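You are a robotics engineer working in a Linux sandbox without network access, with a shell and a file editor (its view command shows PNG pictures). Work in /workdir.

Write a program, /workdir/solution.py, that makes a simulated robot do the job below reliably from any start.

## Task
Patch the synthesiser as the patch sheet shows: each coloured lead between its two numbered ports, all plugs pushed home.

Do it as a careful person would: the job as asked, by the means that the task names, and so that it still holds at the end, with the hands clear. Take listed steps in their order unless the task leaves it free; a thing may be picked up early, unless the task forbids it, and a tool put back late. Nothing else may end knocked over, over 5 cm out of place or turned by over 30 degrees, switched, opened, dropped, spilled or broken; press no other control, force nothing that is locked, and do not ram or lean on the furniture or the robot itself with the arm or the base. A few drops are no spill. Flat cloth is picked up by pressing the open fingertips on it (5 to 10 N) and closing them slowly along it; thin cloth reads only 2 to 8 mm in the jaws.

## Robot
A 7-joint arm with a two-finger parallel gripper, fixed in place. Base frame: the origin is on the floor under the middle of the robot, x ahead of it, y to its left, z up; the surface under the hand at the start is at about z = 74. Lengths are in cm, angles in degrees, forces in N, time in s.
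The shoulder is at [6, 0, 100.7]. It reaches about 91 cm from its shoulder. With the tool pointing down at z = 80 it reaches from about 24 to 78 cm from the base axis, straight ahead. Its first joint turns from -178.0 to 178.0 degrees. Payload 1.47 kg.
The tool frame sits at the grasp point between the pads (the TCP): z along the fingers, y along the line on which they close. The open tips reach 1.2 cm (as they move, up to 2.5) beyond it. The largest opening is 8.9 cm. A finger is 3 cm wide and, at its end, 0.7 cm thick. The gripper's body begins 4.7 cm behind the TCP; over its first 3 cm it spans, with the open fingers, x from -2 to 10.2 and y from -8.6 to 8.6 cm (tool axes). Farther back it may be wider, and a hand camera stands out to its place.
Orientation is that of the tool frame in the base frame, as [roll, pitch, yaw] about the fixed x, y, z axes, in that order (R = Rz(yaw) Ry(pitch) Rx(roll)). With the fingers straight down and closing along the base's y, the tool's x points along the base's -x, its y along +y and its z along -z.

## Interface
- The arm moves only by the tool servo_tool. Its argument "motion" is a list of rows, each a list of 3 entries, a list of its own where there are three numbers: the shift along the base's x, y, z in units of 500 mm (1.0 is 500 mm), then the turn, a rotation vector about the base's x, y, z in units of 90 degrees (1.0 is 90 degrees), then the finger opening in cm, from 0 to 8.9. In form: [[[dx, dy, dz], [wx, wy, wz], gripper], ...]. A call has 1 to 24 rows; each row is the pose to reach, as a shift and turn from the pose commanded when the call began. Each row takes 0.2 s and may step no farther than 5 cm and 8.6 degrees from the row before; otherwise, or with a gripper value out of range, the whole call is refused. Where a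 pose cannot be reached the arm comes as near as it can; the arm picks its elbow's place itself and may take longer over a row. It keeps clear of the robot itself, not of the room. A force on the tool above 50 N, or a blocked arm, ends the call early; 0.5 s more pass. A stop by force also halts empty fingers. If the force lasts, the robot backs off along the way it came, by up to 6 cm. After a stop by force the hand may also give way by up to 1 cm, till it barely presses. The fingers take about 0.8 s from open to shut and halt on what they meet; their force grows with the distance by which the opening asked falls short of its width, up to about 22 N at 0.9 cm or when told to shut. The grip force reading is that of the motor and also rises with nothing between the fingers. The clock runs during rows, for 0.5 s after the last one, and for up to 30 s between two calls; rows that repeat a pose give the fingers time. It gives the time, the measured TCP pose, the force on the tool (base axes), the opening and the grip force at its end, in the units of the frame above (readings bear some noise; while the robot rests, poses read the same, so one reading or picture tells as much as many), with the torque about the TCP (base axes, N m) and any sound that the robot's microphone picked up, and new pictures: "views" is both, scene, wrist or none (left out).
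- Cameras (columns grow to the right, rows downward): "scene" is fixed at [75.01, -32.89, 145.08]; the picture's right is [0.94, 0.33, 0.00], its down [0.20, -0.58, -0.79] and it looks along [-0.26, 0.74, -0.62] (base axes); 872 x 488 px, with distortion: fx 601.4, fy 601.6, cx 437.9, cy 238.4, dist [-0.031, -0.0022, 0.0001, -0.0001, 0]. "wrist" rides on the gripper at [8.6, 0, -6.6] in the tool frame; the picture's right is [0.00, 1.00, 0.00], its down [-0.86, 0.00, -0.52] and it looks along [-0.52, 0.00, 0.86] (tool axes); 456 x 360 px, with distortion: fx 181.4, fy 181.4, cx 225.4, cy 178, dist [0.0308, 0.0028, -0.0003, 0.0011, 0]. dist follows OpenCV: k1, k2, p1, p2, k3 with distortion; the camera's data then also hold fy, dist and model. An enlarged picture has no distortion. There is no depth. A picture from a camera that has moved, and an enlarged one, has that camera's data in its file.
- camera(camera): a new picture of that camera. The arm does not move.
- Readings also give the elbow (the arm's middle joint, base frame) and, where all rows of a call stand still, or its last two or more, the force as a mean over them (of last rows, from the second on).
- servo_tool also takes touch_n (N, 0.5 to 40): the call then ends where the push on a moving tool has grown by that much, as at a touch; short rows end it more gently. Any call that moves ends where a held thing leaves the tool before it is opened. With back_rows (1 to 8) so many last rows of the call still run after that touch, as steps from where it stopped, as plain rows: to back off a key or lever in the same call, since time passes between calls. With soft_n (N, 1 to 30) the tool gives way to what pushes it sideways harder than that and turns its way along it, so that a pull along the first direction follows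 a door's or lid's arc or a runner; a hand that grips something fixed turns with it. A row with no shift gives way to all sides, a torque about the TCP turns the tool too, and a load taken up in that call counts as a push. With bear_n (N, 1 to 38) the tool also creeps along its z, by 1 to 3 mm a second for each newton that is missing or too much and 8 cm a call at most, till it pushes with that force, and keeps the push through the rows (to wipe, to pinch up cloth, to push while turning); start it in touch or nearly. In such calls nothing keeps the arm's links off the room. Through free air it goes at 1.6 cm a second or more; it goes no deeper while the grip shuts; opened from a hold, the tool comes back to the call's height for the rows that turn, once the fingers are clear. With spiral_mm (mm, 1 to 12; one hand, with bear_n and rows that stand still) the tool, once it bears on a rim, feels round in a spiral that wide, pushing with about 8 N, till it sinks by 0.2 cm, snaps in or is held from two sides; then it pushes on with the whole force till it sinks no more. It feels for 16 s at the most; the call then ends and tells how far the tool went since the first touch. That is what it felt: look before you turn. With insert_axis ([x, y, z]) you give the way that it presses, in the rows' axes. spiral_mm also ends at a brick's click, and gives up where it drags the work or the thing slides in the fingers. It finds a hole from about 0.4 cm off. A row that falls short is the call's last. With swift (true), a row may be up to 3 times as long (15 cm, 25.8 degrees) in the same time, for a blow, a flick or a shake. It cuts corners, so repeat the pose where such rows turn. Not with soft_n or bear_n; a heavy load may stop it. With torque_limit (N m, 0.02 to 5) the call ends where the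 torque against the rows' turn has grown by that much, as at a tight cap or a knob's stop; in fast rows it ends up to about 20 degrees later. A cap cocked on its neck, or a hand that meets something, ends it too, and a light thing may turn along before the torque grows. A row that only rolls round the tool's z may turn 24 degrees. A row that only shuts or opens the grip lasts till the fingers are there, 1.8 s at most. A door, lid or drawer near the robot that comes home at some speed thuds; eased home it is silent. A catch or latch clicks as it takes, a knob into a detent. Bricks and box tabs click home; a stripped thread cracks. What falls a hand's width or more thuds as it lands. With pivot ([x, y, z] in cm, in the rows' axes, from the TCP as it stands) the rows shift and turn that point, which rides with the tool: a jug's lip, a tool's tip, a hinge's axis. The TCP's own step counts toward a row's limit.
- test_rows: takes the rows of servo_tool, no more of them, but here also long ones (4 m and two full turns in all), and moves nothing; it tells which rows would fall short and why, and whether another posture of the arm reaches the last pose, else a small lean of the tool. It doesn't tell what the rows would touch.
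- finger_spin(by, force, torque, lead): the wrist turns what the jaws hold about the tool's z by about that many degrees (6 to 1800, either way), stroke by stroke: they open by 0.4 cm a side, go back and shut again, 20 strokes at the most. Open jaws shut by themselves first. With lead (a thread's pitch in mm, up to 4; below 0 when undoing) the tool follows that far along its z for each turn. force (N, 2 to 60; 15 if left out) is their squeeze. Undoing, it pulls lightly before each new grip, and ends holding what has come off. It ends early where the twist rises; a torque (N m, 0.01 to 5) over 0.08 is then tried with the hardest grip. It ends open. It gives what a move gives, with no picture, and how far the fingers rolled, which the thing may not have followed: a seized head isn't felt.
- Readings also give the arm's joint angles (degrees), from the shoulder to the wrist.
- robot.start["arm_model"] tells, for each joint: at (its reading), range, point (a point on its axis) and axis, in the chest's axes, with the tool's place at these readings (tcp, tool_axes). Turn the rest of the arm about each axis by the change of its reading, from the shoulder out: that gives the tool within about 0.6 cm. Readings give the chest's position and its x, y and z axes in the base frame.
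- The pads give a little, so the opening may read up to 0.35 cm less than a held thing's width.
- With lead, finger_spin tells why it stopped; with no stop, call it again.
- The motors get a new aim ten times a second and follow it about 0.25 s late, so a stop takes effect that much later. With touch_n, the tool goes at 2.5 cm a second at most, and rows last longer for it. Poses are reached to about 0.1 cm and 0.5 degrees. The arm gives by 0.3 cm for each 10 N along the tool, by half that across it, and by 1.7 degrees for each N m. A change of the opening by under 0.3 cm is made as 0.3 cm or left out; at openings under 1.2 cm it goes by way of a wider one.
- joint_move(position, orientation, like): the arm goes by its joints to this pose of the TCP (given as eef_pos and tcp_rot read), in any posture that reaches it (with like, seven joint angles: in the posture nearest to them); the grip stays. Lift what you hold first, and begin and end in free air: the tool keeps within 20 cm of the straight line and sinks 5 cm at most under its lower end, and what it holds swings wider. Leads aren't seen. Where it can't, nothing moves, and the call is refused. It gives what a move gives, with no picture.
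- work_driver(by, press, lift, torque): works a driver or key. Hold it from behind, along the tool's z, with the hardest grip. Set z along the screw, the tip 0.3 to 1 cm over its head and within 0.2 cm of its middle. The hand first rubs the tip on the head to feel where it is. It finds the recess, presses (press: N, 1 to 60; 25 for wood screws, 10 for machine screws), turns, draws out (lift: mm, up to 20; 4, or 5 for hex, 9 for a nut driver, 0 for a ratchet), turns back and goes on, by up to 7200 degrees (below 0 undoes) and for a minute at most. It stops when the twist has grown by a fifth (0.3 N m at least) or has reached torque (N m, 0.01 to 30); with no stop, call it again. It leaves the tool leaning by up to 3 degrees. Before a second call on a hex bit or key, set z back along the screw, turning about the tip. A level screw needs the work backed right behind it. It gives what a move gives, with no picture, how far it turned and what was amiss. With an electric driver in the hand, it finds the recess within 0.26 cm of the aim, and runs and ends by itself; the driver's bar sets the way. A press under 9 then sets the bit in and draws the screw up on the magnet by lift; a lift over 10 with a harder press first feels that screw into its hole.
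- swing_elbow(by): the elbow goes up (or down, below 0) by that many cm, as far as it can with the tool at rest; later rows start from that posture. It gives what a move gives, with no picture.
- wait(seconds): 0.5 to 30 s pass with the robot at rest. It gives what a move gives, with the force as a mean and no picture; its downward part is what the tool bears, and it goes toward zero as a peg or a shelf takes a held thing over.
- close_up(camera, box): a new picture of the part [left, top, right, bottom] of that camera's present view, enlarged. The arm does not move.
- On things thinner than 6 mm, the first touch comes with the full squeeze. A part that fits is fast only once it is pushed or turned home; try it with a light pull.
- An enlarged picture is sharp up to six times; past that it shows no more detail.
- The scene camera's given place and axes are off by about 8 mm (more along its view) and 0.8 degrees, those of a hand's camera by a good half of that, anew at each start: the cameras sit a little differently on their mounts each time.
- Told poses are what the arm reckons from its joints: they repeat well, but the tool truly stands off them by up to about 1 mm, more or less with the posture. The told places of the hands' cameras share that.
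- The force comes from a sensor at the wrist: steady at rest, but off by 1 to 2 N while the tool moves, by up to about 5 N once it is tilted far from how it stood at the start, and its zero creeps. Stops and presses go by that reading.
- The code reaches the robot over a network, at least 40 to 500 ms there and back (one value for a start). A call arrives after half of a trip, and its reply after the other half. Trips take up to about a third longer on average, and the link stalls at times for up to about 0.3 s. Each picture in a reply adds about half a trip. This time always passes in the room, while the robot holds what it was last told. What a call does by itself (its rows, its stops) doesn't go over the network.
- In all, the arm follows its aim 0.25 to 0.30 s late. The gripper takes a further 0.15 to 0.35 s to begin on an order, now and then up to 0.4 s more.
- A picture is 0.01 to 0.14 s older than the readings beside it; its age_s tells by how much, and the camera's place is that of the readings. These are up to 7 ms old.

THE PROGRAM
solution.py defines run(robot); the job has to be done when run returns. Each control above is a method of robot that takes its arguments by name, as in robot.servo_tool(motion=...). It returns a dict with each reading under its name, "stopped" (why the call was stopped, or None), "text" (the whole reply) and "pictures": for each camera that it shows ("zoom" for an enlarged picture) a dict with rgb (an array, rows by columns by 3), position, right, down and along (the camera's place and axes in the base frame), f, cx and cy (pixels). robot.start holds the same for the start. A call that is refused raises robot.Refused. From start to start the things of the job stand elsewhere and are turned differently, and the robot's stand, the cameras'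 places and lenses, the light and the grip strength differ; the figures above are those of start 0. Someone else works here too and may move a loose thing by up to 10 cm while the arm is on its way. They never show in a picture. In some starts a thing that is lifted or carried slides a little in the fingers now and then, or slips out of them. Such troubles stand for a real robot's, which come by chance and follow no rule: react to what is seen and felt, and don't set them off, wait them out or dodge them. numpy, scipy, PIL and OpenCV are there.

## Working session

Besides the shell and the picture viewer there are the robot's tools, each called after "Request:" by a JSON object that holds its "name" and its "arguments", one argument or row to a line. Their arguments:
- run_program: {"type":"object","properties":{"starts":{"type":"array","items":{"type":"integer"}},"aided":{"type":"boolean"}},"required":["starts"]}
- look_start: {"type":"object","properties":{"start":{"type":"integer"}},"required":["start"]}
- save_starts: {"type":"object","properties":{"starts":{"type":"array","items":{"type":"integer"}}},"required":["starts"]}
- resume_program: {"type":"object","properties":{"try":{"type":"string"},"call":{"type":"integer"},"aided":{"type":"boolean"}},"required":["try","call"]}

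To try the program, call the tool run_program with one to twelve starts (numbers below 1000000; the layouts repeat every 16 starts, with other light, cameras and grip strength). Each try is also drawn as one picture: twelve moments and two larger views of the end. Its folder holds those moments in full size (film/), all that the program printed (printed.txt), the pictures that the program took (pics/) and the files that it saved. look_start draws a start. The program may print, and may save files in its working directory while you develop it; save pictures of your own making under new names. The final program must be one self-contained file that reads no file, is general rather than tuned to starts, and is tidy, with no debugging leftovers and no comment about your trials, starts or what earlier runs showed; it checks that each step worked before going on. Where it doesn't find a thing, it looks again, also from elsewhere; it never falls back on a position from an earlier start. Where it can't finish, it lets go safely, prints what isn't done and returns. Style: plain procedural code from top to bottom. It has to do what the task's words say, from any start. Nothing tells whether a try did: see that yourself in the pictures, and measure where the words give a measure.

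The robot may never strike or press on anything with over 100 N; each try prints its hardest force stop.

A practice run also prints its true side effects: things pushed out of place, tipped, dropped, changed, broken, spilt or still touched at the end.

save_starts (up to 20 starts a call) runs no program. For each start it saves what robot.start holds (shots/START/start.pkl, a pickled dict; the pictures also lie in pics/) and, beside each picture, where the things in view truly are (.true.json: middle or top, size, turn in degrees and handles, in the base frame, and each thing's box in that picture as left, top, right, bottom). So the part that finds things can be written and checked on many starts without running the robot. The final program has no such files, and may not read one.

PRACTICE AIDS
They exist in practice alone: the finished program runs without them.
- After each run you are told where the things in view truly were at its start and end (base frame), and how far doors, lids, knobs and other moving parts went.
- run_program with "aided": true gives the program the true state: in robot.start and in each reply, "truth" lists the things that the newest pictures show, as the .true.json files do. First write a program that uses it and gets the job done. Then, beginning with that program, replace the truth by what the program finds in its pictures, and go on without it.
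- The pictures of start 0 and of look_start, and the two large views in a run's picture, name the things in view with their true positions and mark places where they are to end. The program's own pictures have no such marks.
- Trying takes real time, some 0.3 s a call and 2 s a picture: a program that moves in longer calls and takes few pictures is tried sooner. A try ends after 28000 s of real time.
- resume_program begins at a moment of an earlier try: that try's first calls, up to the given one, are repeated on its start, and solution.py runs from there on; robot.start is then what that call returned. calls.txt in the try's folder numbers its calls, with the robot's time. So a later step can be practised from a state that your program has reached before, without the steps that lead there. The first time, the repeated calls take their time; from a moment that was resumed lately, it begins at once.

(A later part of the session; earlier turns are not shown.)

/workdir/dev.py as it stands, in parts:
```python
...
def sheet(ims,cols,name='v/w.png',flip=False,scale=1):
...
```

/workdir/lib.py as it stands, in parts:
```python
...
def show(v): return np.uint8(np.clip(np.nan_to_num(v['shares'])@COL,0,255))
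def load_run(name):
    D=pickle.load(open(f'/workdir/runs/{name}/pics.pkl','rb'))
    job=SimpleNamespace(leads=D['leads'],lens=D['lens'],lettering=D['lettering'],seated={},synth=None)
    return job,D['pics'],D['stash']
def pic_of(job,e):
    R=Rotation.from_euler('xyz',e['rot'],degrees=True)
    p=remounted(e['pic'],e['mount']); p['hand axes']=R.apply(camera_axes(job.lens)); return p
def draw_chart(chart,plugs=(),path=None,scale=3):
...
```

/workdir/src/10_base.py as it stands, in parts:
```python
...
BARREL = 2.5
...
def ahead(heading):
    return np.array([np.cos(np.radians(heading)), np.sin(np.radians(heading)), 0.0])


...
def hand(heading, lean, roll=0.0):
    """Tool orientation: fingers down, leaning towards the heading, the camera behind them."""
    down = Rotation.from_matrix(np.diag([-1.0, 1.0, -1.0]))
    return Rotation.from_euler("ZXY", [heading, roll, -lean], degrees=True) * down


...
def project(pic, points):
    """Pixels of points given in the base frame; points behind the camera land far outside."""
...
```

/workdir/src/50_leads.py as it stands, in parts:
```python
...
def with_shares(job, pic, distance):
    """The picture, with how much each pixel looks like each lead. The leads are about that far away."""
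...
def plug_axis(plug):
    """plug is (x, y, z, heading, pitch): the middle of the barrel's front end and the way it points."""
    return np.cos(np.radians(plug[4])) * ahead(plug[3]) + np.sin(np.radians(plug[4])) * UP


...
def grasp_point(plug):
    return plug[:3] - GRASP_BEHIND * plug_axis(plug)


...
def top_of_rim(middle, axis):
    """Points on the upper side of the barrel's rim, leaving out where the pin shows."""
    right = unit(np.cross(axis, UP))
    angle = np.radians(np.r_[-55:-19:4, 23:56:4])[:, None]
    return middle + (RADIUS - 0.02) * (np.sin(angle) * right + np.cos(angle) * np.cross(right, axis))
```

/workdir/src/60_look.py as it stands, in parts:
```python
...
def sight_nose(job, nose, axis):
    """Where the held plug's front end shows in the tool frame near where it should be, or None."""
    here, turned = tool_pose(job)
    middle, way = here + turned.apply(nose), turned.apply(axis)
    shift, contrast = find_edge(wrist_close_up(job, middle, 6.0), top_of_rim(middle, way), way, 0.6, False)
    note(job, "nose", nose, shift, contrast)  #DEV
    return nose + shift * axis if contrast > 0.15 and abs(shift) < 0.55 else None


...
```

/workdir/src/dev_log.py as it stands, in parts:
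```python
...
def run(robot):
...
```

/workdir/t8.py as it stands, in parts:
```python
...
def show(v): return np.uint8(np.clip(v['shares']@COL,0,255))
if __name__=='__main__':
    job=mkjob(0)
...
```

Request:
{"name": "run_program", "arguments": {
  "starts": [0,3,8,10],
  "aided": true
}}

```text
start 0: the program ran to its end; ended at 1318 s after 817 calls; force stops 0; side effects: none; picture: runs/008_start0/film.png
truly, at the start (base frame, cm): orange synth lead middle [61.2, 13.5, 74.7]; orange synth plug middle [70.2, 18.9, 74.9], turned 131.0 degrees; orange synth plug middle [67.8, 21.7, 74.9], turned 131.0 degrees; white synth lead middle [56.3, 19.0, 74.7]; white synth plug middle [65.3, 24.4, 74.9], turned 131.0 degrees; white synth plug middle [62.9, 27.2, 74.9], turned 131.0 degrees; blue synth lead middle [51.4, 24.6, 74.7]; blue synth plug middle [60.5, 30.0, 74.9], turned 131.0 degrees; blue synth plug middle [58.0, 32.8, 74.9], turned 131.0 degrees; pink synth lead middle [46.5, 30.2, 74.7]; pink synth plug middle [55.6, 35.6, 74.9], turned 131.0 degrees; pink synth plug middle [53.2, 38.4, 74.9], turned 131.0 degrees; purple synth lead middle [41.7, 35.8, 74.7]; purple synth plug middle [50.7, 41.2, 74.9], turned 131.0 degrees; purple synth plug middle [48.3, 44.0, 74.9], turned 131.0 degrees
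truly, at the end (base frame, cm): orange synth lead middle [61.4, 13.2, 74.7]; orange synth plug middle [70.3, 18.8, 75.0], turned 135.0 degrees; orange synth plug middle [67.8, 21.7, 75.0], turned 131.0 degrees; white synth lead middle [63.0, 22.0, 76.1]; white synth plug middle [71.7, 27.7, 77.6], turned 135.0 degrees; white synth plug middle [69.5, 29.9, 77.6], turned 135.0 degrees; blue synth lead middle [49.2, 36.3, 76.4]; blue synth plug middle [58.5, 40.8, 77.6], turned 135.0 degrees; blue synth plug middle [51.9, 47.4, 77.6], turned 135.0 degrees; pink synth lead middle [58.2, 26.8, 76.0]; pink synth plug middle [67.3, 32.1, 77.6], turned 135.0 degrees; pink synth plug middle [62.9, 36.5, 77.6], turned 135.0 degrees; purple synth lead middle [41.7, 35.8, 74.7]; purple synth plug middle [50.8, 41.1, 74.9], turned 130.0 degrees; purple synth plug middle [48.3, 44.0, 75.0], turned 131.0 degrees; lead board middle [53.4, 26.4, 74.2], turned 131.0 degrees
Not plugged in: ports [4, 8, 6, 12].

start 3: the program ran to its end; ended at 1083 s after 726 calls; force stops 0; side effects: none; picture: runs/008_start3/film.png
truly, at the start (base frame, cm): orange synth lead middle [44.3, 36.8, 74.7]; orange synth plug middle [46.2, 47.2, 74.9], turned 180.0 degrees; orange synth plug middle [42.5, 47.2, 74.9], turned 180.0 degrees; white synth lead middle [36.9, 36.8, 74.7]; white synth plug middle [38.8, 47.2, 74.9], turned 180.0 degrees; white synth plug middle [35.1, 47.2, 74.9], turned 180.0 degrees; blue synth lead middle [29.5, 36.8, 74.7]; blue synth plug middle [31.4, 47.2, 74.9], turned 180.0 degrees; blue synth plug middle [27.7, 47.2, 74.9], turned 180.0 degrees; pink synth lead middle [22.1, 36.8, 74.7]; pink synth plug middle [24.0, 47.2, 74.9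], turned 180.0 degrees; pink synth plug middle [20.3, 47.2, 74.9], turned 180.0 degrees; purple synth lead middle [14.7, 36.8, 74.7]; purple synth plug middle [16.6, 47.2, 74.9], turned 180.0 degrees; purple synth plug middle [12.9, 47.2, 74.9], turned 180.0 degrees; patchable synthesiser middle [21.9, 67.7, 77.9], turned -1.0 degrees
truly, at the end (base frame, cm): orange synth lead middle [44.3, 36.8, 74.7]; orange synth plug middle [46.2, 47.2, 74.9], turned 180.0 degrees; orange synth plug middle [42.5, 47.2, 74.9], turned 180.0 degrees; white synth lead middle [36.9, 36.8, 74.6]; white synth plug middle [38.8, 47.2, 75.0], turned 180.0 degrees; white synth plug middle [35.1, 47.2, 74.9], turned 180.0 degrees; blue synth lead middle [31.0, 33.9, 74.7]; blue synth plug middle [31.2, 44.9, 75.0], turned -175.0 degrees; blue synth plug middle [27.3, 43.3, 75.0], turned -171.0 degrees; pink synth lead middle [26.6, 49.3, 76.4]; pink synth plug middle [29.5, 59.5, 77.6], turned 179.0 degrees; pink synth plug middle [23.3, 59.6, 77.6], turned 179.0 degrees; purple synth lead middle [29.2, 50.2, 76.4]; purple synth plug middle [38.8, 59.4, 77.6], turned 179.0 degrees; purple synth plug middle [20.2, 59.6, 77.6], turned 179.0 degrees; lead board middle [29.5, 39.5, 74.2], turned 180.0 degrees
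Not plugged in: ports [2, 5, 4, 8, 10, 11].

start 8: the program ran to its end; ended at 1353 s after 867 calls; force stops 0; side effects: none; picture: runs/008_start8/film.png
truly, at the start (base frame, cm): orange synth lead middle [31.9, -39.3, 74.7]; orange synth plug middle [42.2, -41.1, 74.9], turned 90.0 degrees; orange synth plug middle [42.2, -37.4, 74.9], turned 90.0 degrees; white synth lead middle [31.8, -31.9, 74.7]; white synth plug middle [42.2, -33.7, 74.9], turned 90.0 degrees; white synth plug middle [42.2, -30.0, 74.9], turned 90.0 degrees; blue synth lead middle [31.8, -24.5, 74.7]; blue synth plug middle [42.2, -26.3, 74.9], turned 90.0 degrees; blue synth plug middle [42.2, -22.6, 74.9], turned 90.0 degrees; pink synth lead middle [31.8, -17.1, 74.7]; pink synth plug middle [42.2, -18.9, 74.9], turned 90.0 degrees; pink synth plug middle [42.2, -15.2, 74.9], turned 90.0 degrees; purple synth lead middle [31.8, -9.7, 74.7]; purple synth plug middle [42.2, -11.5, 74.9], turned 90.0 degrees; purple synth plug middle [42.2, -7.8, 74.9], turned 90.0 degrees; patchable synthesiser middle [59.2, -18.7, 77.9], turned -79.0 degrees
truly, at the end (base frame, cm): orange synth lead middle [42.7, -20.1, 76.1]; orange synth plug middle [49.6, -12.7, 77.6], turned 102.0 degrees; orange synth plug middle [52.2, -24.8, 77.6], turned 101.0 degrees; white synth lead middle [43.0, -43.6, 70.5]; white synth plug middle [53.9, -34.0, 77.6], turned 102.0 degrees; blue synth lead middle [31.9, -24.4, 74.7]; blue synth plug middle [42.2, -26.1, 75.0], turned 92.0 degrees; blue synth plug middle [42.2, -22.6, 75.0], turned 89.0 degrees; pink synth lead middle [42.1, -26.7, 75.9]; pink synth plug middle [52.7, -27.9, 77.6], turned 101.0 degrees; pink synth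 plug middle [51.5, -21.8, 77.6], turned 101.0 degrees; purple synth lead middle [41.7, -30.5, 75.8]; purple synth plug middle [54.6, -37.0, 77.6], turned 101.0 degrees; purple synth plug middle [41.2, -15.0, 75.1], turned 172.0 degrees; lead board middle [34.5, -24.5, 74.2], turned 90.0 degrees; patchable synthesiser middle [59.2, -18.7, 77.9], turned -79.0 degrees
Not plugged in: ports [2, 5, 6, 10].

start 10: the program ran to its end; ended at 1774 s after 991 calls; force stops 0; side effects: none; picture: runs/008_start10/film.png
truly, at the start (base frame, cm): orange synth lead middle [39.3, 20.6, 74.7]; orange synth plug middle [45.6, 12.1, 74.9], turned 46.0 degrees; orange synth plug middle [48.1, 14.8, 74.9], turned 46.0 degrees; white synth lead middle [44.4, 26.0, 74.7]; white synth plug middle [50.7, 17.5, 74.9], turned 46.0 degrees; white synth plug middle [53.2, 20.2, 74.9], turned 46.0 degrees; blue synth lead middle [49.5, 31.4, 74.7]; blue synth plug middle [55.8, 22.9, 74.9], turned 46.0 degrees; blue synth plug middle [58.3, 25.6, 74.9], turned 46.0 degrees; pink synth lead middle [54.6, 36.7, 74.7]; pink synth plug middle [60.9, 28.2, 74.9], turned 46.0 degrees; pink synth plug middle [63.4, 30.9, 74.9], turned 46.0 degrees; purple synth lead middle [59.7, 42.1, 74.7]; purple synth plug middle [66.0, 33.6, 74.9], turned 46.0 degrees; purple synth plug middle [68.5, 36.3, 74.9], turned 46.0 degrees; lead board middle [51.4, 29.5, 74.2], turned 46.0 degrees
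truly, at the end (base frame, cm): orange synth lead middle [56.2, 27.4, 75.4]; orange synth plug middle [42.8, 17.3, 75.0], turned -56.0 degrees; orange synth plug middle [71.4, 25.7, 77.6], turned 54.0 degrees; white synth lead middle [47.3, 16.0, 75.3]; white synth plug middle [58.5, 8.3, 77.6], turned 54.0 degrees; white synth plug middle [54.2, 25.0, 75.0], turned 110.0 degrees; blue synth lead middle [64.9, 43.0, 75.4]; blue synth plug middle [49.9, 44.4, 74.9], turned -73.0 degrees; blue synth plug middle [75.0, 30.7, 77.6], turned 54.0 degrees; pink synth lead middle [51.2, 43.6, 74.3]; pink synth plug middle [50.1, 36.0, 75.0], turned 34.0 degrees; pink synth plug middle [60.1, 33.4, 75.0], turned 37.0 degrees; purple synth lead middle [58.8, 48.2, 74.5]; purple synth plug middle [58.2, 38.8, 75.0], turned 25.0 degrees; purple synth plug middle [66.0, 38.3, 75.0], turned 32.0 degrees; lead board middle [51.5, 29.5, 74.2], turned 46.0 degrees
Not plugged in: ports [5, 8, 6, 12, 7, 9, 10].
```

```bash
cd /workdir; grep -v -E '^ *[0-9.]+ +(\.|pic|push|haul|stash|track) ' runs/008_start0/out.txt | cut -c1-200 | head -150
```

```text
   0.0 board [52.38, 24.62, 74.4] 42.00
  21.7 survey [62.69, 38.21, 77.69, 45.14] [-0.05, -0.04, -0.43, -0.12, -0.45, 0.04] 87 0.65
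  28.3 sheet {((1, 4), (3, 7), (5, 11), (6, 8), (9, 10)): 6}
  31.9 order [white pink blue orange purple] {'blue': 2, 'orange': 2, 'purple': 2, 'pink': 2, 'white': 2}
  43.8 close white 11 [[1.25 0.98 0.88] [1.15 0.93 0.84] [0.90 0.83 0.92] [0.85 0.88 0.97] [0.73 0.98 0.88] [0.71 0.62 0.83]] | t 8.1 s 6.5 z 75.08 h -4 p 1 err [0.04, 0.1, 0.17, 0.01, 90.0] | t 11.8 
  43.8 way 0.00
  65.0 depth 0.35
  67.3 grip 1.13 77.18 [-1.88, 0.0, 2.24] 3.00
  67.3 nose [-1.88, 0.0, 2.24] 0.06 0.22
  76.7 nose [-1.94, 0.0, 2.24] -0.14 1.44
  76.7 refit [0.01, 0.07, -0.04] [6.0, 7.0, 8.0, 9.0]
  83.7 spiral -0.42 [-5.18, -0.92, 1.67]
 102.1 seat 11 0.02 0.37 foot 0.00 1.72
 102.1 seated 11 True 0.02
 103.5 == white 11 None
 114.5 close white 10 [[1.08 0.88 0.79] [0.94 0] [0.89 0.88 0.79] [0.75 0.47 0.49] [0.69 0.75 0.86] [0.65 0.47 0.44]] | t 6.5 s 5.0 z 75.16 h 20 p 2 err [-0.2, 0.13, 0.11, 0.54, 90.0]
 114.5 way 0.22
 142.9 depth 0.46
 145.1 pinch 4 [61.57, 24.97, 74.95] 0.36 shift [-1.53, -3.37, 0.0]
 152.1 == white 10 drawn clear
 163.1 close white 10 [[1.17 0.91 0.83] [1.00 0] [0.90 0.82 0.89] [0.74 0.53 0.53] [0.73 0.77 0.88] [0.64 0.58 0.48]] | t 5.9 s 6.5 z 75.08 h 29 p 1 err [-0.07, 0.23, 0.07, -0.24, 90.0]
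 163.1 way 0.04
 182.8 depth 0.41
 184.9 grip 1.08 77.14 [-1.9, 0.0, 2.19] 3.00
 184.9 nose [-1.9, 0.0, 2.19] -0.04 0.71
 194.6 nose [-1.86, 0.0, 2.19] 0.02 0.98
 194.6 refit [0.02, 0.04, 0.04] [5.0, 6.0, 7.0, 8.0, 12.0]
 202.2 spiral -0.56 [-5.59, -1.61, 1.9]
 222.4 seat 10 0.18 0.34 foot -0.04 1.60
 222.4 seated 10 True 0.14
 223.8 == white 10 None
 226.4 order [blue pink orange purple] {'blue': 2, 'orange': 2, 'purple': 2, 'pink': 2}
 237.7 close blue 2 [[1.30 1.00 0.91] [1.21 1.00 0.91] [0.93 0.91 1.00] [0.93 0.88 1.00] [0.69 0.53 0.49] [0.63 1.00 0.91]] | t 4.1 s 6.2 z 74.97 h -3 p 1 err [0.05, 0.13, 0.05, -0.29, 90.0] | t 0.7 s
 237.7 way 0.02
 257.2 depth 0.21
 259.4 grip 1.08 77.20 [-1.91, 0.0, 2.38] 3.00
 259.4 nose [-1.91, 0.0, 2.38] 0.08 0.39
 272.7 nose [-1.99, 0.0, 2.39] 0.06 0.53
 272.7 refit [-0.03, 0.05, -0.01] [4.0, 5.0, 6.0, 7.0]
 300.8 seat 2 -0.00 0.31 foot 0.02 1.59
 300.8 seated 2 True 0.02
 302.8 == blue 2 None
 315.3 close blue 5 [[1.21 1.00 0.90] [0.90 0.89 0.99] [0.67 0.56 0.46] [0.63 0.53 0.50]] | t 4.5 s 6.0 z 74.99 h -42 p 1 err [0.07, 0.05, -0.02, 0.06, 90.0]
 315.3 way 0.00
 334.3 depth 0.27
 336.4 grip 1.08 77.20 [-1.94, 0.0, 2.34] 3.00
 336.4 nose [-1.94, 0.0, 2.34] 0.12 0.28
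 347.2 nose [-2.06, 0.0, 2.34] -0.60 0.34
 360.8 == blue 5 slipped
 372.6 close blue 5 [[1.24 1.00 0.89] [0.94 0.89 0.99] [0.70 0.57 0.57] [0.67 0.48 0.45] [0.66 0.49 0.52]] | t 4.5 s 6.0 z 75.02 h -44 p 1 err [0.1, 0.03, 0.11, 0.15, 90.0]
 372.6 way 0.00
 395.4 depth 0.29
 397.5 grip 1.13 77.21 [-1.9, 0.0, 2.31] 3.00
 397.5 nose [-1.9, 0.0, 2.31] 0.24 0.23
 408.3 nose [-2.14, 0.0, 2.32] -0.12 0.56
 408.3 refit [-0.01, 0.05, 0.06] [1.0, 3.0, 7.0, 8.0, 9.0]
 434.2 seat 5 0.12 0.37 foot -0.04 1.54
 434.2 seated 5 True 0.08
 435.6 == blue 5 None
 437.9 order [pink orange purple] {'orange': 2, 'purple': 2, 'pink': 2}
 449.4 close pink 9 [[1.25 1.00 0.90] [1.24 0.98 0.89] [0.94 0.87 0.99] [0.86 0.85 0.92] [0.73 0.64 0.57] [0.71 0.98 0.89]] | t -3.0 s 5.7 z 75.08 h -4 p 1 err [0.04, 0.08, 0.05, -0.1, 90.0] | t -6.7 
 449.4 way 0.11
 479.6 depth 0.45
 481.7 pinch 4 [52.28, 32.61, 74.96] 0.36 shift [-2.8, -2.42, 0.0]
 488.9 == pink 9 drawn clear
 491.0 order [pink orange purple] {'orange': 2, 'purple': 2, 'pink': 2}
 502.1 close pink 9 [[1.29 1.00 0.90] [1.19 0.97 0.90] [0.96 0.88 0.99] [0.83 0.86 0.93] [0.73 0.62 0.59] [0.72 0.57 0.56]] | t -2.9 s 9.0 z 75.06 h -3 p 1 err [0.05, 0.1, 0.03, -0.09, 90.0] | t -6.7 
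 502.1 way 0.00
 521.9 depth 0.29
 524.3 grip 1.08 77.21 [-1.91, 0.0, 2.3] 3.00
 524.3 nose [-1.91, 0.0, 2.3] -0.54 0.24
 536.9 nose [-1.37, 0.0, 2.27] 0.60 0.96
 551.9 == pink 9 slipped
 554.1 order [pink orange purple] {'orange': 2, 'purple': 2, 'pink': 2}
 564.8 close pink 9 [[1.29 1.00 0.90] [0.96 0.87 0.79] [0.86 0.89 0.99] [0.78 0.57 0.53] [0.71 1.00 0.91] [0.66 0.52 0.47]] | t -3.0 s 8.8 z 75.05 h 3 p 1 err [0.02, 0.08, 0.03, 0.25, 90.0] | t -5.8 s
 564.8 way 0.09
 593.2 depth 0.39
 595.4 pinch 4 [50.72, 29.88, 74.88] 0.31 shift [-2.43, -2.78, 0.0]
 602.4 == pink 9 drawn clear
 604.6 order [pink orange purple] {'orange': 2, 'purple': 2, 'pink': 2}
 615.2 close pink 9 [[1.25 1.00 0.90] [0.95 0.88 0.99] [0.90 0.82 0.75] [0.81 0.56 0.59] [0.75 0.53 0.51] [0.73 0.77 0.75]] | t -2.8 s 12.1 z 75.04 h 6 p 1 err [0.04, 0.04, 0.02, -0.08, 90.0] | t -5.5
 615.2 way 0.16
 642.3 depth 0.24
 644.4 pinch 4 [48.63, 27.23, 74.71] 0.31 shift [-2.32, -2.86, 0.0]
 651.4 == pink 9 drawn clear
 653.6 order [pink orange purple] {'orange': 2, 'purple': 2, 'pink': 2}
 663.8 close pink 9 [[1.30 1.00 0.90] [0.90 0.88 0.99] [0.86 0.87 0.78] [0.78 0.52 0.55] [0.75 0.50 0.52] [0.72 0.71 0.81]] | t -1.4 s 15.2 z 75.00 h 0 p 1 err [0.0, 0.1, -0.02, -0.53, 90.0] | t -5.3 
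 663.8 way 0.00
 683.0 depth 0.28
 685.1 grip 1.08 77.17 [-1.86, 0.0, 2.31] 3.00
 685.1 nose [-1.86, 0.0, 2.31] 0.10 0.21
 698.9 nose [-1.96, 0.0, 2.31] -0.04 0.92
 698.9 refit [0.03, 0.07, -0.04] [4.0, 6.0, 7.0, 12.0]
 726.4 seat 9 0.12 0.43 foot 0.00 1.67
 726.4 seated 9 True 0.12
 727.6 == pink 9 None
 739.3 close pink 7 [[1.12 0.94 0.84] [0.84 0.57 0.51] [0.78 0.82 0.92] [0.73 0.53 0.54] [0.73 0.54 0.56] [0.68 0.70 0.59]] | t -6.5 s 9.9 z 75.07 h 50 p 2 err [-0.07, 0.13, 0.04, 0.1, 90.0] | t 0.9 s
 739.3 way 1.10
 768.7 depth 0.45
 771.1 pinch 4 [51.63, 30.16, 74.92] 0.36 shift [0.33, -3.68, 0.0]
 778.2 == pink 7 drawn clear
 789.9 close pink 7 [[1.25 0.99 0.89] [0.83 0.54 0.56] [0.82 0.99 0.89] [0.78 0.87 0.99] [0.70 0.54 0.57]] | t -4.5 s 12.4 z 75.08 h 62 p 1 err [-0.07, 0.08, 0.05, 0.26, 90.0]
 789.9 way 0.00
 809.1 depth 0.32
 811.3 grip 1.08 77.20 [-1.9, 0.0, 2.27] 3.00
 811.3 nose [-1.9, 0.0, 2.27] 0.04 0.62
 822.6 nose [-1.94, 0.0, 2.28] 0.06 1.12
 822.6 refit [0.09, 0.04, -0.02] [2.0, 3.0, 4.0, 12.0]
 830.3 spiral -0.51 [-5.49, -1.29, 1.22]
 851.8 seat 7 0.04 0.40 foot -0.02 1.65
 851.8 seated 7 True 0.02
 853.1 == pink 7 None
 855.4 order [orange purple] {'orange': 2, 'purple': 2}
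 865.0 close orange 8 [[1.30 0.99 0.88] [1.21 0.95 0.86] [0.96 0.87 0.97] [0.87 0.83 0.90] [0.74 0.71 0.93] [0.74 0.56 0.55]] | t 19.2 s 7.3 z 75.04 h 1 p 2 err [-0.01, 0.1, -0.01, 1.0, 90.0] | t 15.5
 865.0 way 1.10
 881.7 == orange 8 covered
 885.3 order [orange purple] {'orange': 2, 'purple': 2}
 894.7 close orange 8 [[1.30 1.00 0.89] [1.21 0.95 0.86] [0.96 0.87 0.97] [0.87 0.82 0.90] [0.73 0.56 0.56] [0.73 0.48 0.55]] | t 19.2 s 7.3 z 75.06 h 1 p 2 err [-0.03, 0.1, 0.02, 0.83, 90.0] | t 15.4
 894.7 way 1.12
 912.6 == orange 8 covered
 916.2 order [orange purple] {'orange': 2, 'purple': 2}
 925.5 close orange 8 [[1.30 0.99 0.89] [1.21 0.95 0.85] [0.96 0.86 0.97] [0.87 0.82 0.90] [0.73 0.65 0.90] [0.72 0.65 0.64]] | t 19.2 s 7.3 z 75.04 h 1 p 2 err [-0.02, 0.1, -0.01, 1.01, 90.0] | t 15.
 925.5 way 1.12
 943.5 == orange 8 covered
 947.1 order [orange purple] {'orange': 2, 'purple': 2}
 956.3 close orange 8 [[1.30 1.00 0.89] [1.21 0.96 0.86] [0.96 0.86 0.97] [0.88 0.83 0.91] [0.74 0.70 0.93] [0.73 0.65 0.56]] | t 19.1 s 7.3 z 75.06 h 1 p 2 err [-0.03, 0.09, 0.01, 0.94, 90.0] | t 15.
 956.3 way 1.17
 974.8 == orange 8 covered
 978.4 order [orange purple] {'orange': 2, 'purple': 2}
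 987.5 close orange 8 [[1.30 0.99 0.88] [1.19 0.94 0.85] [0.97 0.87 0.97] [0.86 0.81 0.89] [0.72 0.56 0.62] [0.72 0.75 0.94]] | t 19.2 s 7.3 z 75.08 h 1 p 2 err [-0.05, 0.1, 0.04, 0.99, 90.0] | t 15.5
 987.5 way 1.01
1006.1 == orange 8 covered
1009.7 order [orange purple] {'orange': 2, 'purple': 2}
1018.9 close orange 8 [[1.30 0.99 0.88] [1.21 0.95 0.85] [0.97 0.87 0.97] [0.86 0.82 0.90] [0.75 0.63 0.63] [0.73 0.73 0.94]] | t 19.2 s 7.3 z 75.02 h 1 p 2 err [-0.02, 0.12, -0.02, 0.9, 90.0] | t 15.
1018.9 way 1.03
1037.7 == orange 8 covered
1041.3 order [orange purple] {'orange': 2, 'purple': 2}
1050.4 close orange 8 [[1.29 1.00 0.89] [1.16 0.95 0.86] [0.94 0.86 0.97] [0.90 0.83 0.91] [0.74 0.65 0.65] [0.69 0.60 0.66]] | t 19.1 s 7.3 z 75.06 h 1 p 2 err [-0.02, 0.08, 0.01, 0.97, 90.0] | t 15.
1050.4 way 1.10
1068.2 == orange 8 covered
1071.8 order [purple] {'purple': 2}
1081.0 close purple 12 [[1.27 0.99 0.90] [1.10 0.97 0.90] [0.93 0.87 0.99] [0.68 0.85 0.96] [0.67 0.48 0.44] [0.66 0.98 0.90]] | t -10.4 s 5.2 z 74.95 h -4 p 0 err [0.08, 0.11, -0.05, -0.06, 90.0] | t
1081.0 way 0.00
1100.0 depth 0.25
1102.3 grip 1.13 77.18 [-1.93, 0.0, 2.35] 3.00
1102.3 nose [-1.93, 0.0, 2.35] -0.60 0.42
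1106.0 == purple 12 no clean grip
1108.4 order [purple] {'purple': 2}
1117.5 close purple 12 [[1.26 0.99 0.90] [1.12 0.97 0.90] [0.92 0.88 0.99] [0.70 0.98 0.90] [0.69 0.45 0.43] [0.67 0.84 0.96]] | t -10.4 s 5.2 z 75.00 h -4 p 0 err [0.04, 0.05, 0.09, -0.01, 90.0] | t 
1117.5 way 0.00
```

```bash
cd /workdir && cat > vs.py <<'E'
"""view stash entries: vs.py run idx..."""
from lib import *
job,P,S=load_run(sys.argv[1]); ims=[]
for i in map(int,sys.argv[2:]):
    e=S[i]; job.synth=e['synth']; job.seated=e['seated']; row_=[]
    for j in e['views']:
        p=pic_of(job,P[j]); im=p['rgb'].copy()
        if 'plug' in e:
            pl=e['plug']
            for b in (0,BARREL): cv2.circle(im,tuple(map(int,project(p,pl[:3]-b*plug_axis(pl)))),2,(0,255,0) if b==0 else (255,0,0),-1)
        for u in project(p,e.get('path',np.zeros((0,3)))).astype(int): cv2.circle(im,tuple(map(int,u)),1,(0,255,255),-1)
        row_.append(im[::-1,::-1])
    if 'chart' in e:
        c=draw_chart(e['chart'],[(grasp_point(e['plug']),e['plug'][3])],e.get('path'),1 if 0 else max(1,360//len(e['chart'][0])))
        row_.append(c[:360,:456])
    else:
        d=29 if len(e['views'])==1 else 19
        row_.append(show(with_shares(job,p,d))[::-1,::-1])
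    ims+=row_+[np.zeros((2,2,3),np.uint8)]*(4-len(row_))
dev.sheet(ims,4,scale=0.8)
E
cat > lg.sh <<'E'
#!/bin/bash
# compact log: lg.sh run [pattern]
grep -E "^ *[0-9.]+ +(${2:-==|order|survey|sheet|relay|pinch|spiral|refused})|Error|Traceback" /workdir/runs/$1/out.txt | cut -c1-${3:-120}
E
chmod +x lg.sh; for s in 3 8 10; do echo "--- $s"; ./lg.sh 008_start$s '==' | awk '{$2="";printf "%s;",$0}'; echo; done; grep -E "stash" runs/008_start0/out.txt | awk '{printf "%s:%s:%s ",$1,$3,$4}'
```

```text
--- 3
78.2  blue 5 drawn clear;130.2  pink 9 drawn clear;222.0  purple 12 None;292.2  purple 6 None;322.1  blue 5 covered;353.6  blue 5 covered;385.8  blue 5 covered;419.5  blue 5 covered;450.8  blue 5 covered;484.3  blue 5 covered;533.2  pink 9 drawn clear;607.6  pink 9 None;678.5  pink 7 None;705.3  orange 8 covered;735.2  orange 8 covered;764.6  orange 8 covered;795.6  orange 8 covered;824.7  orange 8 covered;854.4  orange 8 covered;883.3  orange 8 covered;911.4  white 10 covered;938.7  white 10 covered;966.2  white 10 covered;994.3  white 10 covered;1023.0  white 10 covered;1050.9  white 10 covered;1079.6  white 10 covered;
--- 8
61.2  blue 2 covered;94.2  blue 2 covered;126.6  blue 2 covered;159.9  blue 2 covered;193.2  blue 2 covered;226.6  blue 2 covered;259.0  blue 2 covered;310.4  pink 9 drawn clear;390.5  pink 9 None;429.4  pink 7 no clean grip;478.5  pink 7 drawn clear;515.5  pink 7 no clean grip;543.0  pink 7 covered;617.2  pink 7 None;666.9  orange 8 drawn clear;746.0  orange 8 None;823.5  orange 4 None;903.3  white 11 None;950.9  white 10 drawn clear;998.9  white 10 drawn clear;1052.1  white 10 covered;1056.0  white none seen;1058.6  white none seen;1060.8  white none seen;1109.6  purple 12 drawn clear;1192.2  purple 12 None;1226.1  purple 6 no clean grip;1274.5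  purple 6 drawn clear;1299.2  purple 6 covered;1324.2  purple 6 covered;1349.1  purple 6 covered;
--- 10
80.3  pink 9 no clean grip;140.8  pink 9 drawn clear;214.1  blue 2 slipped;306.9  blue 2 None;363.1  blue 5 drawn clear;397.2  blue 5 covered;433.7  blue 5 covered;469.1  blue 5 covered;505.2  blue 5 covered;553.4  pink 9 no clean grip;613.2  pink 9 drawn clear;655.7  orange 4 no clean grip;712.1  orange 4 drawn clear;803.9  orange 4 None;837.0  orange 8 covered;870.5  orange 8 covered;903.5  orange 8 covered;935.4  orange 8 covered;978.2  white 11 no clean grip;1034.8  white 11 drawn clear;1091.5  white 11 drawn clear;1150.0  white 11 drawn clear;1239.4  white 11 None;1276.9  white 10 no clean grip;1305.2  white 10 covered;1361.2  purple 6 drawn clear;1393.6  purple 6 covered;1428.6  purple 6 covered;1463.7  purple 6 covered;1522.0  purple 6 drawn clear;1578.2  purple 6 drawn clear;1610.8  purple 6 covered;1669.3  pink 9 drawn clear;1713.2  pink 9 no clean grip;1770.0  pink 9 drawn clear;
43.8:0:grasp 114.5:1:grasp 132.1:2:pull 163.1:3:grasp 237.7:4:grasp 315.3:5:grasp 372.6:6:grasp 449.4:7:grasp 469.3:8:pull 502.1:9:grasp 564.8:10:grasp 582.3:11:pull 615.2:12:grasp 631.9:13:pull 663.8:14:grasp 739.3:15:grasp 757.4:16:pull 789.9:17:grasp 865.0:18:grasp 881.7:19:pull 894.7:20:grasp 912.6:21:pull 925.5:22:grasp 943.5:23:pull 956.3:24:grasp 974.8:25:pull 987.5:26:grasp 1006.1:27:pull 1018.9:28:grasp 1037.7:29:pull 1050.4:30:grasp 1068.2:31:pull 1081.0:32:grasp 1117.5:33:grasp 1136.2:34:pull 1148.5:35:grasp 1185.7:36:grasp 1205.2:37:pull 1217.5:38:grasp 1256.7:39:grasp 1275.6:40:pull 1287.9:41:grasp 
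```

```bash
cd /workdir && python3 vs.py 008_start0 18 19 1 7
```

```text
(no output)
```

View /workdir/v/w.png

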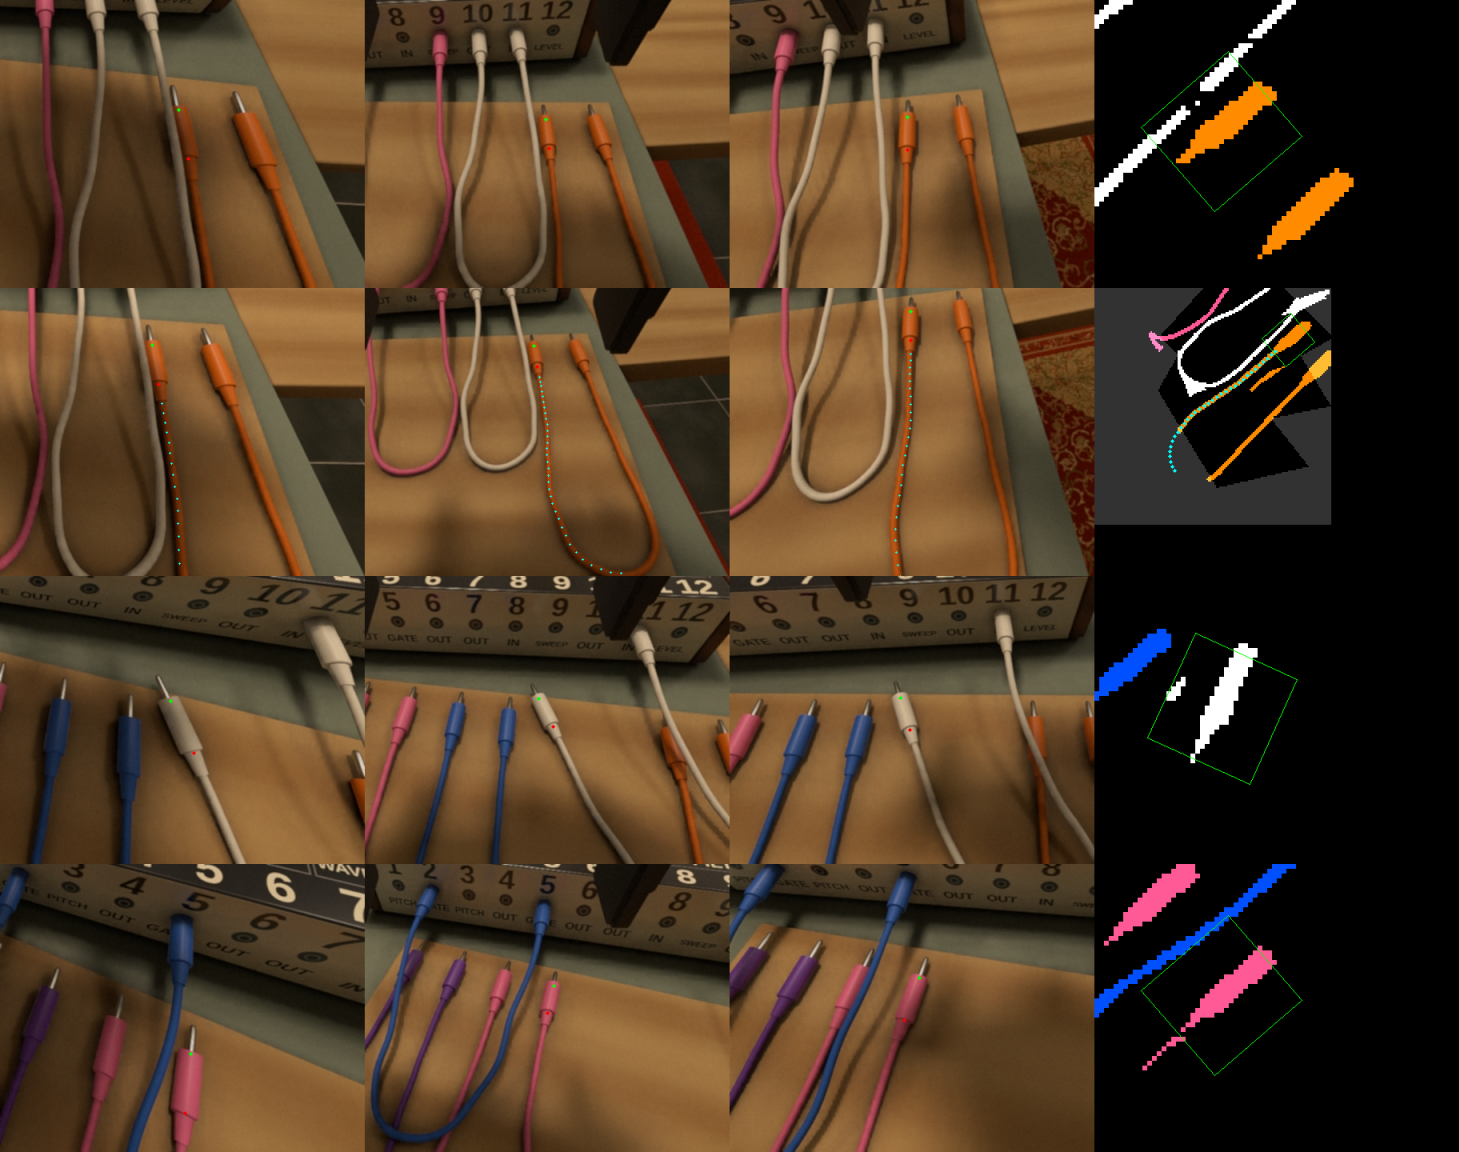

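```bash
cd /workdir && for s in 3 8 10; do grep -E "stash" runs/008_start$s/out.txt | awk '{printf "%d:%s%s ",$1,$3,substr($4,1,1)}'; echo; done; python3 - <<'E'
import subprocess,numpy as np
from PIL import Image
ims=[]
for r,ids in (('008_start3','0'),('008_start3','7'),('008_start8','0'),('008_start8','1')):
    subprocess.run(['python3','vs.py',r,ids]); ims.append(np.array(Image.open('v/w.png')))
Image.fromarray(np.vstack(ims)).save('v/w.png')
E
```

```text
40:0g 58:1p 92:2g 110:3p 144:4g 232:5g 305:6g 322:7p 335:8g 353:9p 367:10g 385:11p 400:12g 419:13p 433:14g 450:15p 465:16g 484:17p 497:18g 514:19p 545:20g 618:21g 689:22g 705:23p 718:24g 735:25p 748:26g 764:27p 778:28g 795:29p 808:30g 824:31p 837:32g 854:33p 867:34g 883:35p 894:36g 911:37p 922:38g 938:39p 950:40g 966:41p 977:42g 994:43p 1005:44g 1023:45p 1034:46g 1050:47p 1062:48g 1079:49p 
45:0g 61:1p 77:2g 94:3p 110:4g 126:5p 142:6g 159:7p 176:8g 193:9p 209:10g 226:11p 242:12g 259:13p 274:14g 290:15p 324:16g 402:17g 441:18g 457:19p 489:20g 527:21g 543:22p 555:23g 630:24g 647:25p 680:26g 757:27g 835:28g 914:29g 928:30p 962:31g 976:32p 1010:33g 1026:34p 1056:35n 1058:36n 1060:37n 1072:38g 1089:39p 1121:40g 1204:41g 1238:42g 1253:43p 1287:44g 1299:45p 1311:46g 1324:47p 1336:48g 1349:49p 
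49:0g 98:1g 118:2p 158:3g 231:4g 320:5g 339:6p 377:7g 397:8p 412:9g 433:10p 448:11g 469:12p 484:13g 505:14p 523:15g 570:16g 590:17p 629:18g 672:19g 690:20p 728:21g 818:22g 837:23p 851:24g 870:25p 885:26g 903:27p 917:28g 935:29p 952:30g 993:31g 1012:32p 1050:33g 1069:34p 1107:35g 1127:36p 1166:37g 1253:38g 1290:39g 1305:40p 1321:41g 1338:42p 1376:43g 1393:44p 1410:45g 1428:46p 1445:47g 1463:48p 1480:49g 1498:50p 1537:51g 1554:52p 1593:53g 1610:54p 1626:55g 1646:56p 1683:57g 1727:58g 1747:59p 
```

View /workdir/v/w.png

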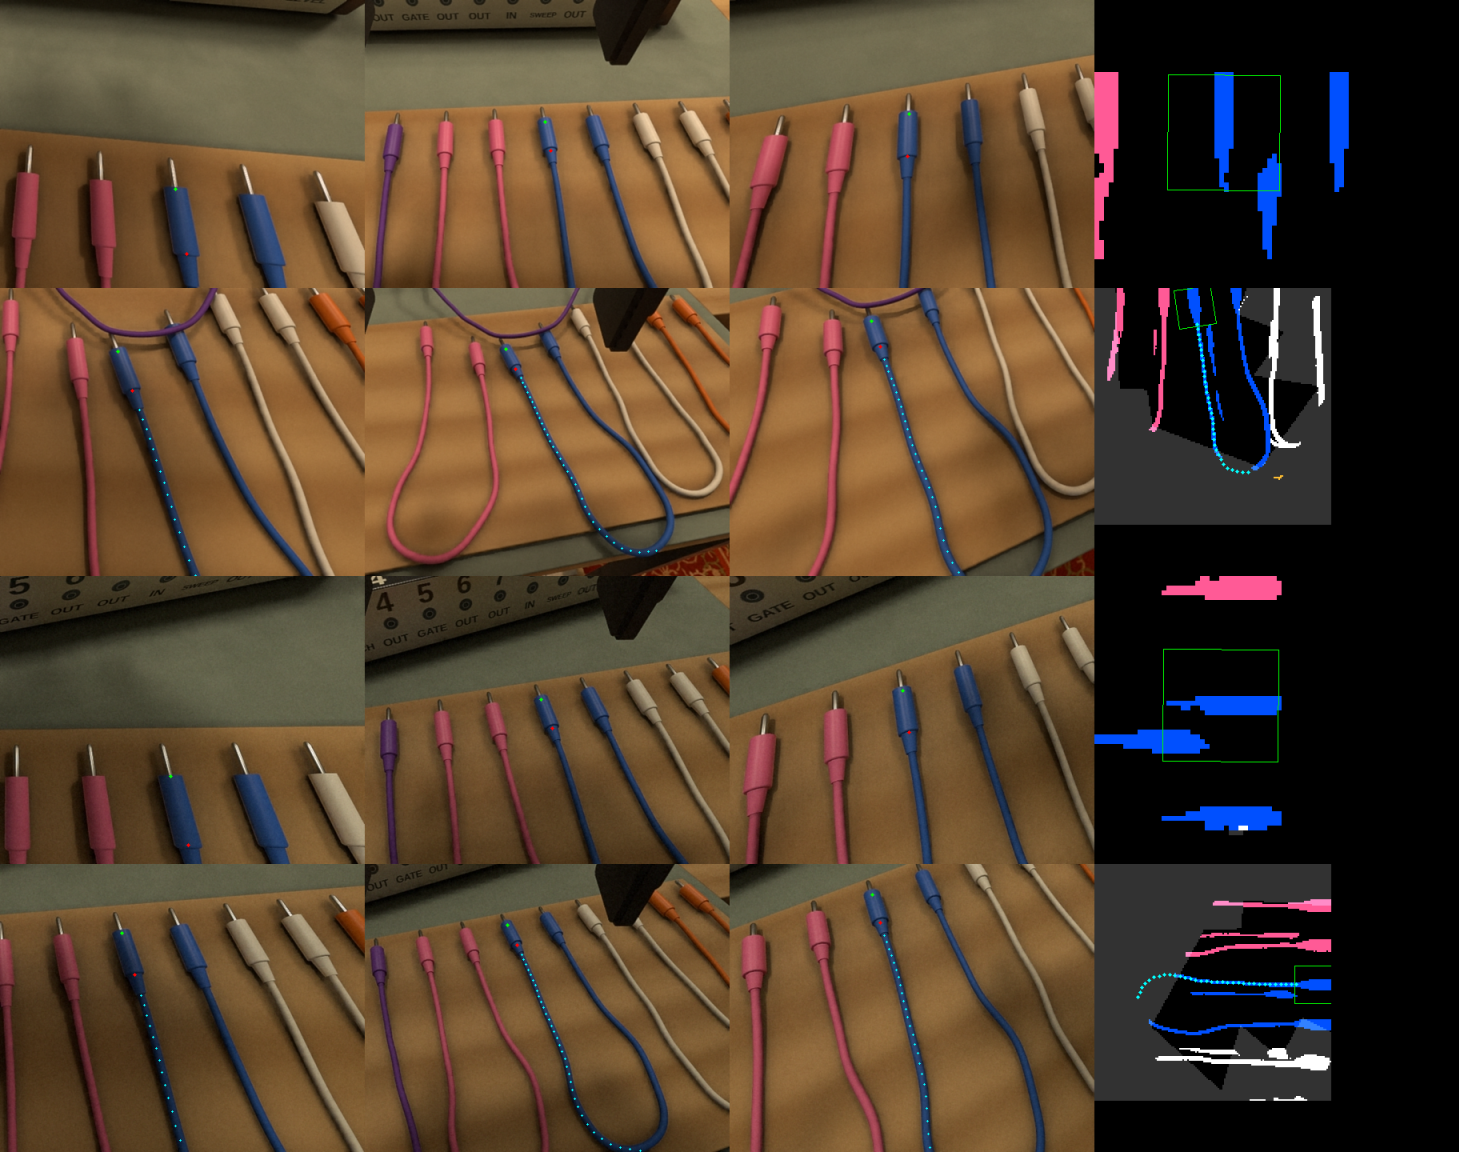

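```bash
cd /workdir
cat > t17.py <<'E'
from lib import *
import re
def noses(run):
    job,P,S=load_run(run); L=open(f'runs/{run}/out.txt').read().split('\n'); out=[]; col=None; first=True
    for i,l in enumerate(L):
        w=l.split()
        if len(w)>2 and w[1]=='close': col=w[2]
        if len(w)>2 and w[1]=='grip': first=True; tilt=float(w[-1])
        if len(w)>2 and w[1]=='nose':
            j=int(L[i-1].split()[2]); v=[float(x) for x in re.findall(r'-?\d+\.\d+',l)]
            if first: n0=np.array(v[1:4])
            out.append(dict(job=job,e=P[j],j=j,col=col,nose=n0,shift=v[4],contrast=v[5],first=first,tilt=tilt,run=run)); first=False
    return out
if __name__=='__main__':
    N=[n for r in ('008_start0','008_start3','008_start8','008_start10') for n in noses(r)]
    print(len(N)); ims=[]
    sel=[n for n in N if abs(n['shift'])>0.3 or n['contrast']<0.2][:20]+[n for n in N if abs(n['shift'])<=0.3 and n['contrast']>=0.2][::5][:10]
    for n in sel:
        e=n['e']; p=pic_of(n['job'],e); R=Rotation.from_euler('xyz',e['rot'],degrees=True)
        axis=R.apply(hand(0,n['tilt']).inv().apply(ahead(0))); m=np.array(e['pos'])+R.apply(n['nose'])
        im=np.uint8(np.clip(p['rgb']*1.8,0,255))
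        for u in project(p,top_of_rim(m,axis)).astype(int): cv2.circle(im,tuple(map(int,u)),2,(0,255,0),-1)
        im=np.ascontiguousarray(im[::-1,::-1][20:340,88:368]); cv2.putText(im,'%s %s %.2f %.2f'%(n['run'][9:],n['j'],n['shift'],n['contrast']),(2,22),0,0.75,(255,255,0),2); ims.append(im)
    dev.sheet(ims,8,scale=0.65)
E
python3 t17.py
```

```text
57
```

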